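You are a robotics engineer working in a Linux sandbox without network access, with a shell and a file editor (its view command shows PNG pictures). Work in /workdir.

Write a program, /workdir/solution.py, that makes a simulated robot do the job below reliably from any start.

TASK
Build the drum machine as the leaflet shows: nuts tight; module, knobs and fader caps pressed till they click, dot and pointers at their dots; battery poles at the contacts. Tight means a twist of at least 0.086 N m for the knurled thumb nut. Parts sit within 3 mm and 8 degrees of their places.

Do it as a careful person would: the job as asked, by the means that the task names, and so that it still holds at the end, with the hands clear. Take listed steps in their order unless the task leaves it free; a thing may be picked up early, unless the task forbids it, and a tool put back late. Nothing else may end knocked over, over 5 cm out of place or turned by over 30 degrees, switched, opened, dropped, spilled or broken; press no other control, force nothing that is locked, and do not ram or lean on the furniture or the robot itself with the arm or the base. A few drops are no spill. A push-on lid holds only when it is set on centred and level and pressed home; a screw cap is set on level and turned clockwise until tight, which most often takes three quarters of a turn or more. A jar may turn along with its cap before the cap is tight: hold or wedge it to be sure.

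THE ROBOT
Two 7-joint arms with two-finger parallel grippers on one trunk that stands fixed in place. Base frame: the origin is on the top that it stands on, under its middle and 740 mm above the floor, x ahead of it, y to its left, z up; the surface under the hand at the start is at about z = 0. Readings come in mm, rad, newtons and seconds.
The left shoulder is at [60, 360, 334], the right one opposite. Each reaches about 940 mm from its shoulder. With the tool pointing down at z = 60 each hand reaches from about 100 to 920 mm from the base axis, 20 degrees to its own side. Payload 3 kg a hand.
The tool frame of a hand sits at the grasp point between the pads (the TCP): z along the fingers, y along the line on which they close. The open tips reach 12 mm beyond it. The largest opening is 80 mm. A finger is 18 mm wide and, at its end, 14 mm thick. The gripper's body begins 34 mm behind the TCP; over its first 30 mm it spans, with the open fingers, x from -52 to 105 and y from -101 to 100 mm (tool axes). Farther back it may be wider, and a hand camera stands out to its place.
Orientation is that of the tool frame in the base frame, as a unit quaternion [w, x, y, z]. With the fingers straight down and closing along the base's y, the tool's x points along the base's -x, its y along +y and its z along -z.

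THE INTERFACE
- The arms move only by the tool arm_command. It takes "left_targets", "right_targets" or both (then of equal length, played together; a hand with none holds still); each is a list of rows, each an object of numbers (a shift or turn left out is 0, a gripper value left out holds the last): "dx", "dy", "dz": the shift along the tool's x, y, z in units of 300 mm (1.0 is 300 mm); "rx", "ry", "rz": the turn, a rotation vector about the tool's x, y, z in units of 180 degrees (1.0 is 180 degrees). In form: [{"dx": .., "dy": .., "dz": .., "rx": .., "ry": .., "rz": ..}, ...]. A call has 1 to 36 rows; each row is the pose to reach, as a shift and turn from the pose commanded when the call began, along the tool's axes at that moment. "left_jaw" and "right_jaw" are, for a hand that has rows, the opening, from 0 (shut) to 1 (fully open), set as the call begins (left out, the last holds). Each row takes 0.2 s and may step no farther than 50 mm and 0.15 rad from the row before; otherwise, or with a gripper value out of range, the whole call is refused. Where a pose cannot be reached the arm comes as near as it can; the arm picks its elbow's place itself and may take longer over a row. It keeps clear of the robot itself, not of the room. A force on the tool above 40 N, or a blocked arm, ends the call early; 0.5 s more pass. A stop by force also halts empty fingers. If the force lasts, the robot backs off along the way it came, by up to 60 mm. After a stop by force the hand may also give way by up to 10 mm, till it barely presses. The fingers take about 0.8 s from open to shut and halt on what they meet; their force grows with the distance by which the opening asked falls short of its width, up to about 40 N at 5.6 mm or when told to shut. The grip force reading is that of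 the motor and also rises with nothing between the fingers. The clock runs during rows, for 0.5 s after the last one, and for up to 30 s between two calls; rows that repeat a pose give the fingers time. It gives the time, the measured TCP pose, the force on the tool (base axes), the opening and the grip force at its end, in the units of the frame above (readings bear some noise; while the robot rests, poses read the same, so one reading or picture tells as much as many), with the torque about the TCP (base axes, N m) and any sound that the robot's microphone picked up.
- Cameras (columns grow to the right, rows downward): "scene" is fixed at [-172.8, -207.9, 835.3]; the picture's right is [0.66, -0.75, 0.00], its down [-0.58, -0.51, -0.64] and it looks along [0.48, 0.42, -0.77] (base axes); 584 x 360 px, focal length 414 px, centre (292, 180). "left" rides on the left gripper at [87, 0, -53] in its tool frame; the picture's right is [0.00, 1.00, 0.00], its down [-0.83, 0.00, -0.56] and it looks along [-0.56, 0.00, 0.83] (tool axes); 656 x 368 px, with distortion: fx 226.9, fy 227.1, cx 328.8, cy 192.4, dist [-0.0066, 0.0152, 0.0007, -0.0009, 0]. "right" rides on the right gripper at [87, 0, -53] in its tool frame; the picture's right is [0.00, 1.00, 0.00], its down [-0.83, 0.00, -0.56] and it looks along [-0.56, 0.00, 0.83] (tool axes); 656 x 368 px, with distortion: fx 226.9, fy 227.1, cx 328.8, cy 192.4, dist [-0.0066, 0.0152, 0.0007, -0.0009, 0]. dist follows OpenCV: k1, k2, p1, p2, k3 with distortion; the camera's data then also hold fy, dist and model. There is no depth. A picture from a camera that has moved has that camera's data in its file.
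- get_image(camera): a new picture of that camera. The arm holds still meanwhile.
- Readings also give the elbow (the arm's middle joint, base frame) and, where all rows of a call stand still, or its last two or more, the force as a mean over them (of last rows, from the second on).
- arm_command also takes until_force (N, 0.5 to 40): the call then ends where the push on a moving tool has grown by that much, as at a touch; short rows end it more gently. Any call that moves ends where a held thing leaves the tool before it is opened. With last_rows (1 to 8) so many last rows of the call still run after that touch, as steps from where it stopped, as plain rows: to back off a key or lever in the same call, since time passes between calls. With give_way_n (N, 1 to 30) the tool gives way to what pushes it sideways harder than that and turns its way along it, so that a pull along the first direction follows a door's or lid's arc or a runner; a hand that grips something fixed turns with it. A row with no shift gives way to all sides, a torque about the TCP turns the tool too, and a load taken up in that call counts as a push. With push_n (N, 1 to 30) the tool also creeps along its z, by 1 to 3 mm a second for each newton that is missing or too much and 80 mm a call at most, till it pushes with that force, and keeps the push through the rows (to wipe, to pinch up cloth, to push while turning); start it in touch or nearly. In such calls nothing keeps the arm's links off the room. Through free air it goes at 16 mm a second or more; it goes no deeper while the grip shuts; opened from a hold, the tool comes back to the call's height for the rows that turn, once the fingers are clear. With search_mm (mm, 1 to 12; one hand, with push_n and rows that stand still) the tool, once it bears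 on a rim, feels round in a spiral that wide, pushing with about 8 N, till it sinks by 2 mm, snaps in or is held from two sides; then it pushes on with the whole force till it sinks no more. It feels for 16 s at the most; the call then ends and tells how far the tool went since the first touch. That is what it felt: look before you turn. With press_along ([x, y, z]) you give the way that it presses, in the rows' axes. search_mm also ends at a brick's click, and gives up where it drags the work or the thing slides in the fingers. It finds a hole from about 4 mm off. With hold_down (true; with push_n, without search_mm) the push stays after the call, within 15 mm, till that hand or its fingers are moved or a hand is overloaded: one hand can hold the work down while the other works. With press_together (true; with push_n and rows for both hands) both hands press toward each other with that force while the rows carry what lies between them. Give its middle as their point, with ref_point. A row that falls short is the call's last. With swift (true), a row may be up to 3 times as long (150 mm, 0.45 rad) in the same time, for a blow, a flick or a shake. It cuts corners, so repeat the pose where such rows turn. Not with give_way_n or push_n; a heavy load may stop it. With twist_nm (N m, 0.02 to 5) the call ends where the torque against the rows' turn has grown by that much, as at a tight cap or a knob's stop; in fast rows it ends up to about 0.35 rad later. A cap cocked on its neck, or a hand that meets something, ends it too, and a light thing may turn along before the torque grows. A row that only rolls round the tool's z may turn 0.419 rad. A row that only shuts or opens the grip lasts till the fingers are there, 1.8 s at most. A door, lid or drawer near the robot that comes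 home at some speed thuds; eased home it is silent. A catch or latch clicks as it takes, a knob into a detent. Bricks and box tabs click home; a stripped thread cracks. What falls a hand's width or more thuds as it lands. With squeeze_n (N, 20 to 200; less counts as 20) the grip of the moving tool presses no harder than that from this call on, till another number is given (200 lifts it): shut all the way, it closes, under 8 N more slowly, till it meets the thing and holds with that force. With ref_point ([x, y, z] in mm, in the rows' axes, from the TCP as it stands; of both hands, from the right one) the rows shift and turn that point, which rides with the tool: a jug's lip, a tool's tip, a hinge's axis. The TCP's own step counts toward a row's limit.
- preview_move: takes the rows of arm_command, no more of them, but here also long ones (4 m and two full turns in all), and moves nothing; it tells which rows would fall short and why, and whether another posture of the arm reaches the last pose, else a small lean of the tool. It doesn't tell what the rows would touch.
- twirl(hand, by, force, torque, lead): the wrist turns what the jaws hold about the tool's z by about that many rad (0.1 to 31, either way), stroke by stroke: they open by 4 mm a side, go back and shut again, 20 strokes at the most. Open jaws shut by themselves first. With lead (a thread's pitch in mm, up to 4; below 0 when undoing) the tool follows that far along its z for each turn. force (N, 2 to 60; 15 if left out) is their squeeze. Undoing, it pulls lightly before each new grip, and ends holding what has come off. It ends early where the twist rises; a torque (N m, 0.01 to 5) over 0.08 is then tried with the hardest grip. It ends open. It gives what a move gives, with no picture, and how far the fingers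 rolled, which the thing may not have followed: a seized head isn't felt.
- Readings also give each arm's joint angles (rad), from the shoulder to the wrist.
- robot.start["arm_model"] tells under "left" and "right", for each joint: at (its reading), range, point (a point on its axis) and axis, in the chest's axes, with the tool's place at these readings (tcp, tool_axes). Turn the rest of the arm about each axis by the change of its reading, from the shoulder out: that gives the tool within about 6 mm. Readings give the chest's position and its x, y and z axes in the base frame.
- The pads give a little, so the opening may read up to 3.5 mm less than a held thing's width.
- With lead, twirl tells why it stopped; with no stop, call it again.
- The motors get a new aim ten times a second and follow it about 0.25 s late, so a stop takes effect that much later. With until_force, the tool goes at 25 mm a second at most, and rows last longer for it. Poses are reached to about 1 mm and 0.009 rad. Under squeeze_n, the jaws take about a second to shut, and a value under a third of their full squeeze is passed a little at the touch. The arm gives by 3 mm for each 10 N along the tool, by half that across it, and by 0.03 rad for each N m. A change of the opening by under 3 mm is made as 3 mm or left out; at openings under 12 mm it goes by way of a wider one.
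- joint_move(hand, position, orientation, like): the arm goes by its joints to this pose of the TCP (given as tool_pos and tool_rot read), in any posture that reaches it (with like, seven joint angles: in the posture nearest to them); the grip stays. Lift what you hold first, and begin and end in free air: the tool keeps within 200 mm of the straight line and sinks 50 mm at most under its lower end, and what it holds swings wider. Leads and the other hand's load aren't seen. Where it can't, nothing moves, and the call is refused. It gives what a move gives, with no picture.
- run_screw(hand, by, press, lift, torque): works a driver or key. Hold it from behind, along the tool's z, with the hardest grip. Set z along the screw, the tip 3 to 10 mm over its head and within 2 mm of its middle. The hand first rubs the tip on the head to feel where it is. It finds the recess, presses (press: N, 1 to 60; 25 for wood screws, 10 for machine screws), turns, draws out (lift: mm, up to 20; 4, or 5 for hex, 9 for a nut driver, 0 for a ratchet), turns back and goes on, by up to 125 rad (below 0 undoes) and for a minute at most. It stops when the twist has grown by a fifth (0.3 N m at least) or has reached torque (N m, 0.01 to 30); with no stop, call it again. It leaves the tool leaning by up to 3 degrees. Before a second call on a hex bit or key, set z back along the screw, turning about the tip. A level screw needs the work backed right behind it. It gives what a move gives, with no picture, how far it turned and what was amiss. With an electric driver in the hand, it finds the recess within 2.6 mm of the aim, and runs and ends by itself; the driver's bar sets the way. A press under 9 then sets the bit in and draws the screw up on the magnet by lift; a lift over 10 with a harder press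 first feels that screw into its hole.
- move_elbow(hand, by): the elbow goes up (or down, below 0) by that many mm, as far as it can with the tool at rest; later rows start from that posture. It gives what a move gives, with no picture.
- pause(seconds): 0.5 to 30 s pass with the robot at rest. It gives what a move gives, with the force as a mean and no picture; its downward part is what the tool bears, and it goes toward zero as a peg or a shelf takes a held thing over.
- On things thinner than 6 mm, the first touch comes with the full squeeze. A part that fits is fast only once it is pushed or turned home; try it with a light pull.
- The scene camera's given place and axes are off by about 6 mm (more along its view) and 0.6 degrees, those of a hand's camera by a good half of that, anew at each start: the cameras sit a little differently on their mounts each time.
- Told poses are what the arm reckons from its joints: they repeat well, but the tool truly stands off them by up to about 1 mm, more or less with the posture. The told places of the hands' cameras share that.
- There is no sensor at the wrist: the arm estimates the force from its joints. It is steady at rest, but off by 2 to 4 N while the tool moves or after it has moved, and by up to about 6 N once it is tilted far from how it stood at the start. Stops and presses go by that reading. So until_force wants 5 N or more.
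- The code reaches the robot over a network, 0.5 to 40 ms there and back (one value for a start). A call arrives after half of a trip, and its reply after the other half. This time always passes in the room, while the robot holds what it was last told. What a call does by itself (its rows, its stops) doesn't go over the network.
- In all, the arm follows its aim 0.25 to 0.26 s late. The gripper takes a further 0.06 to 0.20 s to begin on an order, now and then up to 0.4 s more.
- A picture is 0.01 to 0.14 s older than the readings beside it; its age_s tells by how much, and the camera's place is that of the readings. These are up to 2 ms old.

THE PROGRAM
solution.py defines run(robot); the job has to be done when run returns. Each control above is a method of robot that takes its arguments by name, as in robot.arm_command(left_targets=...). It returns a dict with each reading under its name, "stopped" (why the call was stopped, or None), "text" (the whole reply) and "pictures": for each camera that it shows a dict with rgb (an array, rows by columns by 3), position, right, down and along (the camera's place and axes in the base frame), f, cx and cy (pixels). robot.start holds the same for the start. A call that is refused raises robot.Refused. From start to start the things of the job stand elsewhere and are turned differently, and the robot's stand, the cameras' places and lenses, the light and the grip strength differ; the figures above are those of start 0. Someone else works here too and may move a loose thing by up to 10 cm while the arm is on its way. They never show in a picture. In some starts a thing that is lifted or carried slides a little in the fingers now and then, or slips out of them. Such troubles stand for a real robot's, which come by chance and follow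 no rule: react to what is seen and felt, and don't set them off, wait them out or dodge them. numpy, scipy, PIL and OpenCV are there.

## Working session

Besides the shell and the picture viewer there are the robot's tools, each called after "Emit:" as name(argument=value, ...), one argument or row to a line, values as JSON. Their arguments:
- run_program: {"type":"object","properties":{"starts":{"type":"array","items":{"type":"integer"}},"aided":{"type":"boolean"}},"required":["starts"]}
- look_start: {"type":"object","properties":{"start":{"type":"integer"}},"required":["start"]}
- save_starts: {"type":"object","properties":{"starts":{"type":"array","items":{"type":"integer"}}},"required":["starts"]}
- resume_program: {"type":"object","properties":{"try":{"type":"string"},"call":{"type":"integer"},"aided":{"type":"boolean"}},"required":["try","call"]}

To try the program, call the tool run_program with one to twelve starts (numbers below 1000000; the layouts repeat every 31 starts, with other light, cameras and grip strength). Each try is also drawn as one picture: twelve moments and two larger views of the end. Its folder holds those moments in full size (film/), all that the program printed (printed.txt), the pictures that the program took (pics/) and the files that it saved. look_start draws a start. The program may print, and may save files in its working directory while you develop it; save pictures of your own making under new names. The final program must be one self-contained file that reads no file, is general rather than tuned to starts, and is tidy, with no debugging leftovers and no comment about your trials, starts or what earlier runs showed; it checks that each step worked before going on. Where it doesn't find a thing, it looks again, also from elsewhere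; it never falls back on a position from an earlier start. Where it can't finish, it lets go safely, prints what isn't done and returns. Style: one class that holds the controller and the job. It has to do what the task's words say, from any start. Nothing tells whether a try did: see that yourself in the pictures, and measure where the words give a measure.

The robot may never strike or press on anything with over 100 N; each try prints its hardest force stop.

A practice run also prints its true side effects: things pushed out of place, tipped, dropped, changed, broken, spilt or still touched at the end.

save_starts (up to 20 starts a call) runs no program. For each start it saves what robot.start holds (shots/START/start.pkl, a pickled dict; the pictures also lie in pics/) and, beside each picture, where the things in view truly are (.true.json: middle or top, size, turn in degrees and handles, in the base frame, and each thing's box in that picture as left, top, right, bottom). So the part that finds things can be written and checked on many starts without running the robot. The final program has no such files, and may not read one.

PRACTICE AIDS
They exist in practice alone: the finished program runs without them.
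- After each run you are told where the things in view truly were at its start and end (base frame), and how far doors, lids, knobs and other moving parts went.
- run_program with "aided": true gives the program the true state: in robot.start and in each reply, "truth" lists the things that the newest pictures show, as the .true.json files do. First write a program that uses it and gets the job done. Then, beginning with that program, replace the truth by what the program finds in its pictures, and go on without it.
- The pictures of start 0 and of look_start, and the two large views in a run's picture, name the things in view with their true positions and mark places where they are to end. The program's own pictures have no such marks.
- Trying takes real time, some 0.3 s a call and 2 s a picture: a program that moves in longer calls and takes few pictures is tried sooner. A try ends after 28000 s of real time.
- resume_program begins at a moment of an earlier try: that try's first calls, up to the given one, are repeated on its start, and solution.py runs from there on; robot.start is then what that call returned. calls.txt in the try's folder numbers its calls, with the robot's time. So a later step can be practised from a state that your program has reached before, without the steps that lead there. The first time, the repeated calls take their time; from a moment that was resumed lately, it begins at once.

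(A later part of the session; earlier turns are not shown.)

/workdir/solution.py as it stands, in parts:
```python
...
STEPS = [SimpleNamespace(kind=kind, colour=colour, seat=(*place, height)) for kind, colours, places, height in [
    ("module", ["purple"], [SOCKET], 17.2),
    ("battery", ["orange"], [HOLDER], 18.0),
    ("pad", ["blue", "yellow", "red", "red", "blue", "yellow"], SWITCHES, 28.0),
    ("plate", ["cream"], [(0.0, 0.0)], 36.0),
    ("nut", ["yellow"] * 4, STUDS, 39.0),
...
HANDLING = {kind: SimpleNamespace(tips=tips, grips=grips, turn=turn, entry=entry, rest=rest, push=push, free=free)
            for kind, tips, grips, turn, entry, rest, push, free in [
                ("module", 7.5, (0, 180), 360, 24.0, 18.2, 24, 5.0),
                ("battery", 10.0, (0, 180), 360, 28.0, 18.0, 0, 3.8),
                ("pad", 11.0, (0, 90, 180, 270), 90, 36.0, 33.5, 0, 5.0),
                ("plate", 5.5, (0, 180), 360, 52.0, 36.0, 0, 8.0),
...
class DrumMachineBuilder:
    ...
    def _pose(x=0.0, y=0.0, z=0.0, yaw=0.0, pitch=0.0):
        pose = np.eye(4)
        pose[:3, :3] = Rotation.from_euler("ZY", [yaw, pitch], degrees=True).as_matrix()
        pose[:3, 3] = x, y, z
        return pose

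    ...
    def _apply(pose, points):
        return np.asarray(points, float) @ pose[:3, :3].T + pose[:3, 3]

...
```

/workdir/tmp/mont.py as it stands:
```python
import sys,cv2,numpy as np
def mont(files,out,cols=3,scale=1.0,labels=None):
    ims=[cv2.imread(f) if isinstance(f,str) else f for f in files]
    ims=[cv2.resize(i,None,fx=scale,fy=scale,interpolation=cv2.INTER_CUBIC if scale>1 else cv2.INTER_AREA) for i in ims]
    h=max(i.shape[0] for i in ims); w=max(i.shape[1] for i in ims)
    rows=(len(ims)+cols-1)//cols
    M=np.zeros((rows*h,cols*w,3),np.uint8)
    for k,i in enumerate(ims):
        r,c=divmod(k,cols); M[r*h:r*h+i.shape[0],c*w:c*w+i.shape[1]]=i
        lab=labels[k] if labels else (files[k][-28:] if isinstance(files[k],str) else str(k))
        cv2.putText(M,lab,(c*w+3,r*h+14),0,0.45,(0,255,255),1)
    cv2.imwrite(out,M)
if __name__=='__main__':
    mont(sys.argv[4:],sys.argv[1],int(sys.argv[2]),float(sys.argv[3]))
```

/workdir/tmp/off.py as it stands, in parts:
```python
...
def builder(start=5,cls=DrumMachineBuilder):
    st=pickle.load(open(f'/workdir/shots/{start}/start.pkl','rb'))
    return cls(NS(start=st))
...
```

View /workdir/tmp/b.png

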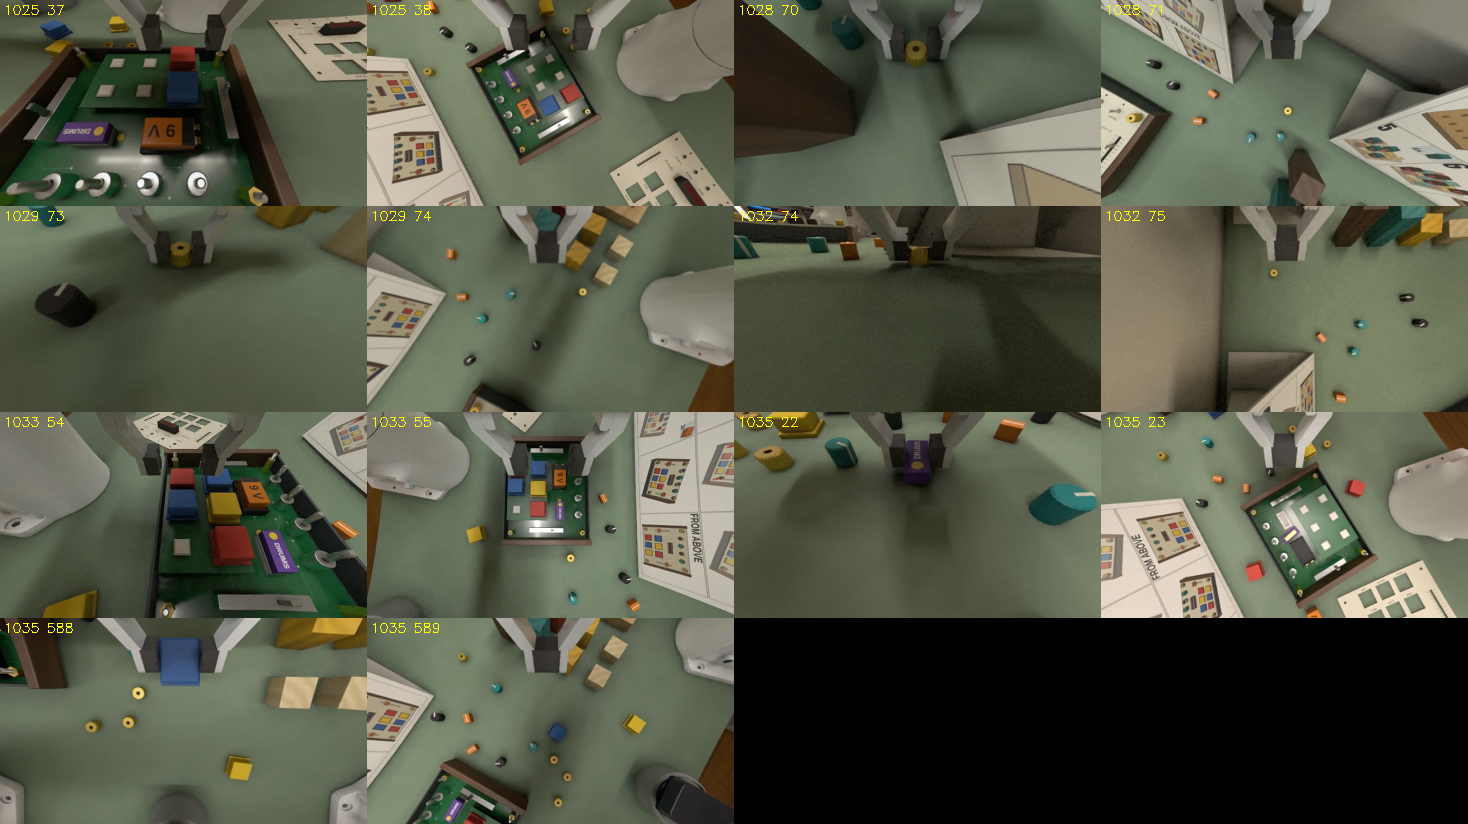

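View /workdir/tmp/a.png

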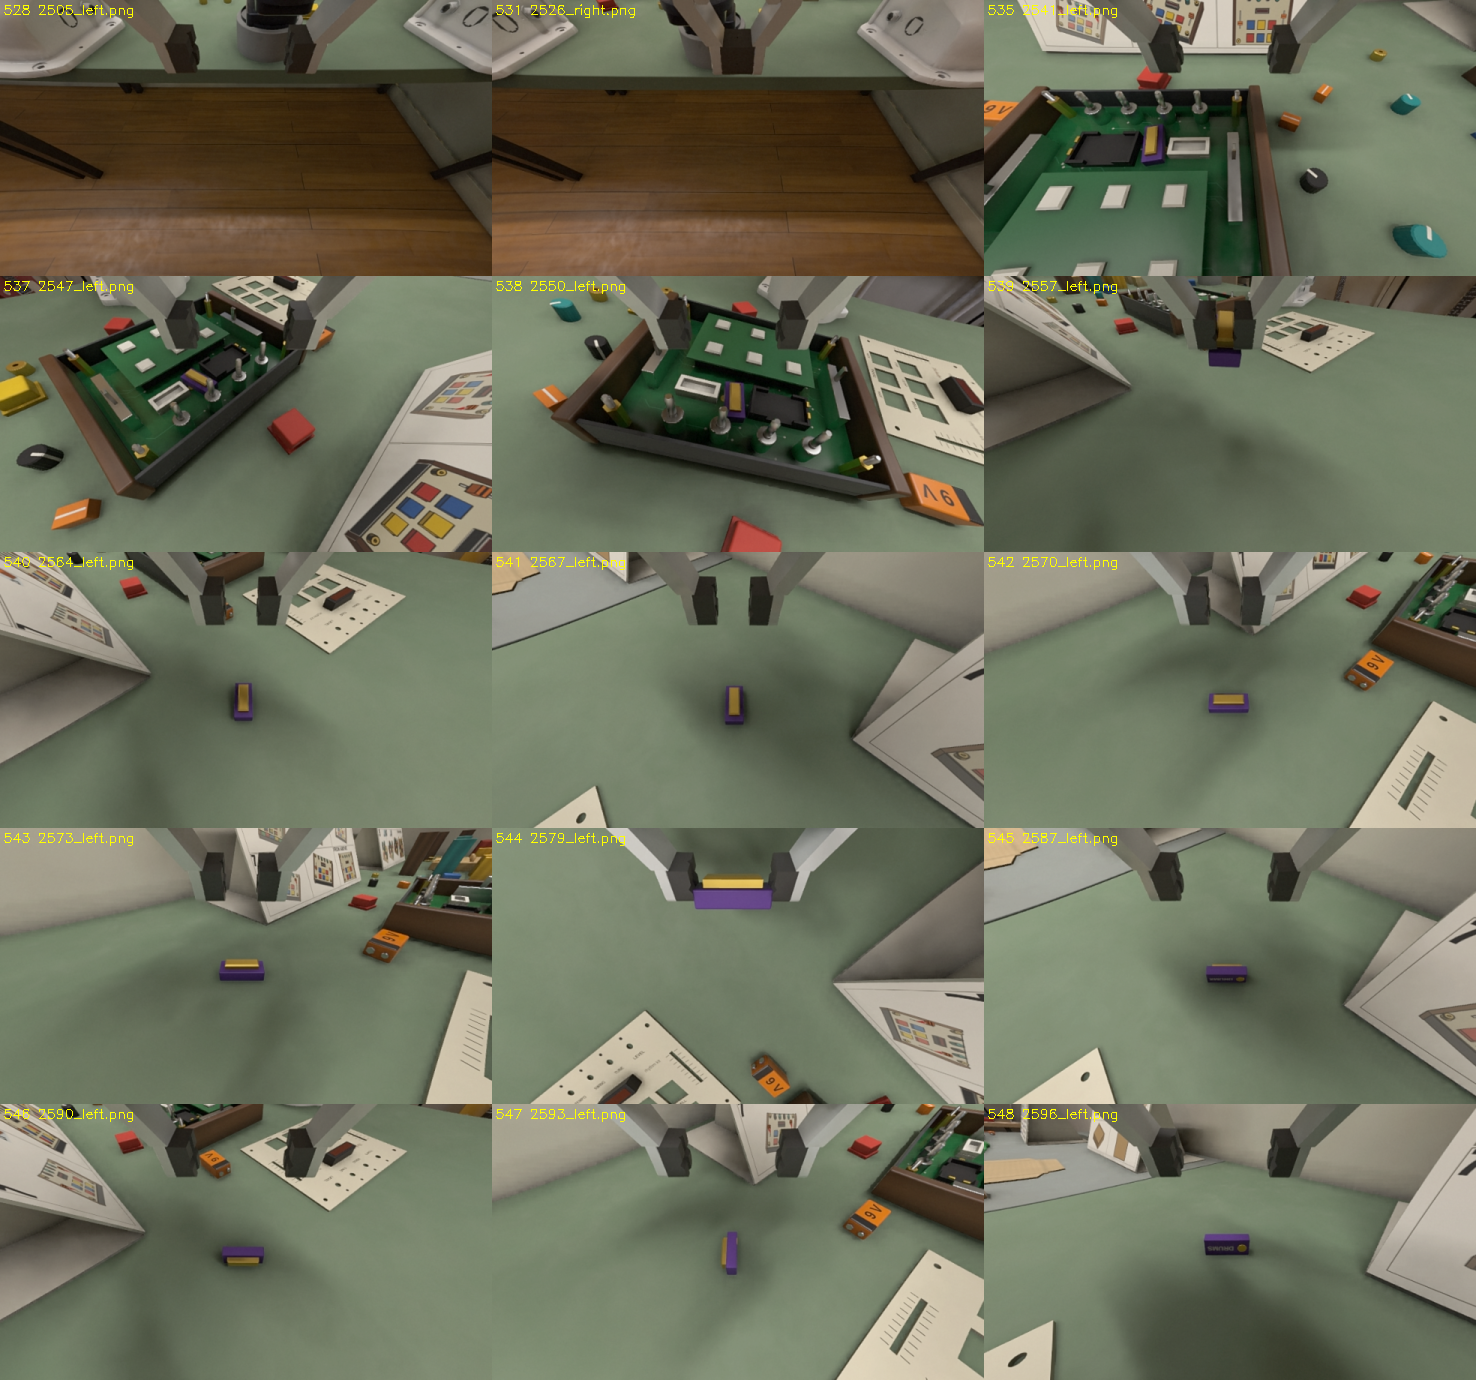

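```bash
cd /workdir/tmp; cat > t84.py <<'EOF'
from off import *
D={
1024:"318 84 -91|r 299 42 -91|b 301 128 -1|y 300 85 89|b 254 86 179|y 253 43 180|r 255 129 179|P 318 84 -91|n 241 -6 0|n 395 175 0|n 245 178 0|n 391 -9 0|k 386 65 -90|t 386 101 -91|k 387 137 -91|t 385 29 -92",
1025:"319 285 -91|r 300 242 -91|b 255 286 89|y 254 243 179|b 302 328 179|y 301 285 179|r 256 329 -91|P 319 285 -91|n 242 194 0|n 245 378 0|n 395 375 0|n 392 191 0|k 387 337 -90|t 387 301 -91|k 386 265 -92|t 386 229 -93",
1026:"316 92 -90|r 252 135 0|b 252 92 -180|y 252 49 -90|b 298 135 -90|y 298 92 -89|r 298 49 -90|P 315 92 -90|n 240 184 0|n 391 0 0|n 390 184 0|n 241 0 0|k 384 74 -91|t 383 110 -89|k 383 146 -90|t 384 38 -92",
1027:"270 90 -171|r 224 101 99|b 260 153 -82|y 218 147 -172|b 309 114 -81|y 267 108 -171|r 302 159 -172|P 270 90 -171|n 372 29 0|n 190 2 0|n 349 178 0|n 167 150 0|k 333 30 -170|t 298 25 -169|k 262 20 -171|t 226 14 -170",
1028:"309 29 -91|r 290 -13 -1|b 245 30 89|y 291 29 179|b 291 72 179|y 244 -13 -1|r 246 73 -1|P 309 29 -91|n 232 -61 0|n 235 123 0|n 382 -64 0|n 385 120 0|k 376 10 -94|t 377 46 -93|k 378 82 -89|t 376 -26 -88",
1029:"231 88 4|r 275 73 4|b 235 25 4|y 278 28 -86|b 189 67 -176|y 232 70 94|r 193 21 4|P 230 88 4|n 328 20 0|n 317 169 0|n 144 6 0|n 134 156 0|k 244 157 5|t 280 160 5|c 317 106 3",
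1030:"319 166 -91|r 256 210 -2|b 255 167 179|y 301 166 -1|b 302 209 -91|y 254 124 -91|r 300 123 -1|P 319 165 -91|n 246 259 0|n 392 72 0|n 396 256 0|n 242 76 0|k 388 218 -93|t 386 110 -96|k 386 146 -90|t 387 182 -91",
1031:"313 -87 -91|r 251 -42 179|b 297 -43 88|y 249 -128 89|b 250 -85 -92|y 296 -86 -1|r 295 -129 179|P 314 -87 -92|n 236 -177 0|n 386 -181 0|n 391 3 0|k 381 -107 -92|t 382 -71 -92|k 383 -35 -90|t 380 -143 -90|c 304 0 -92",
1032:"211 109 -149|r 214 186 -58|b 178 164 -59|y 202 124 121|b 238 147 31|y 141 142 31|r 165 102 31|P 211 109 -149|n 328 92 0|n 171 -3 0|n 93 126 0|n 251 221 0|k 292 79 -148|t 261 60 -149|k 231 42 -146|t 200 23 -144",
1033:"320 284 -90|r 256 327 -1|b 256 285 180|y 302 284 0|b 302 327 180|y 256 242 -90|r 301 241 180|P 320 284 -90|n 245 376 0|n 244 192 0|n 394 192 0|n 395 376 0|k 388 338 -89|t 388 302 -92|k 388 266 -91|t 388 230 -88",
1034:"312 95 -91|r 249 140 -2|b 248 97 179|y 294 96 -92|b 294 139 179|y 247 54 89|r 293 53 -1|P 312 95 -91|n 384 2 0|n 389 186 0|n 234 5 0|n 239 189 0|k 379 76 -89|t 380 112 -93|k 381 148 -89|t 378 40 -91",
1035:"321 280 -89|r 304 237 -179|b 302 322 91|y 303 280 -179|b 257 279 -179|y 257 236 1|r 256 322 -179|P 322 279 -89|n 397 189 0|n 245 370 0|n 247 186 0|k 389 262 -89|t 389 298 -88|k 388 334 -89|t 390 226 -90|c 334 193 91"}
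K=dict(r=('pad','red'),b=('pad','blue'),y=('pad','yellow'),P=('plate','cream'),n=('nut','yellow'),k=('knob','black'),t=('knob','teal'),c=('cap','orange'))
b=builder(0)
for s,t in D.items():
    c,*it=t.split('|'); x,y,w=map(float,c.split()); C=b._pose(x,y,0,w); dd=[];aa=[]
    for i in it:
        k,x,y,a=i.split(); p=b._apply(np.linalg.inv(C),(float(x),float(y),0))[:2]
        dd.append(min(np.linalg.norm(p-st.seat[:2]) for st in STEPS if (st.kind,st.colour)==K[k]))
        m=HANDLING[K[k][0]].turn; aa.append(0 if k=='n' else abs((float(a)-w+m/2)%m-m/2))
    print(s,'worst mm',round(max(dd),1),'worst deg',max(aa))
EOF
python3 t84.py; cd ..; cmp solution.py runs/057_start1024/solution.py && echo same; for s in $(seq 1024 1035); do grep -c twirl runs/057_start$s/calls.txt; done | tr '\n' ' '
```

```text
1024 worst mm 0.9 worst deg 1.0
1025 worst mm 1.2 worst deg 2.0
1026 worst mm 1.0 worst deg 2.0
1027 worst mm 1.6 worst deg 2.0
1028 worst mm 0.9 worst deg 3.0
1029 worst mm 1.0 worst deg 1.0
1030 worst mm 1.1 worst deg 5.0
1031 worst mm 2.5 worst deg 1.0
1032 worst mm 0.9 worst deg 5.0
1033 worst mm 1.0 worst deg 2.0
1034 worst mm 1.6 worst deg 2.0
1035 worst mm 1.4 worst deg 1.0
same
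5 4 5 6 4 41 4 6 4 4 4 4 
```

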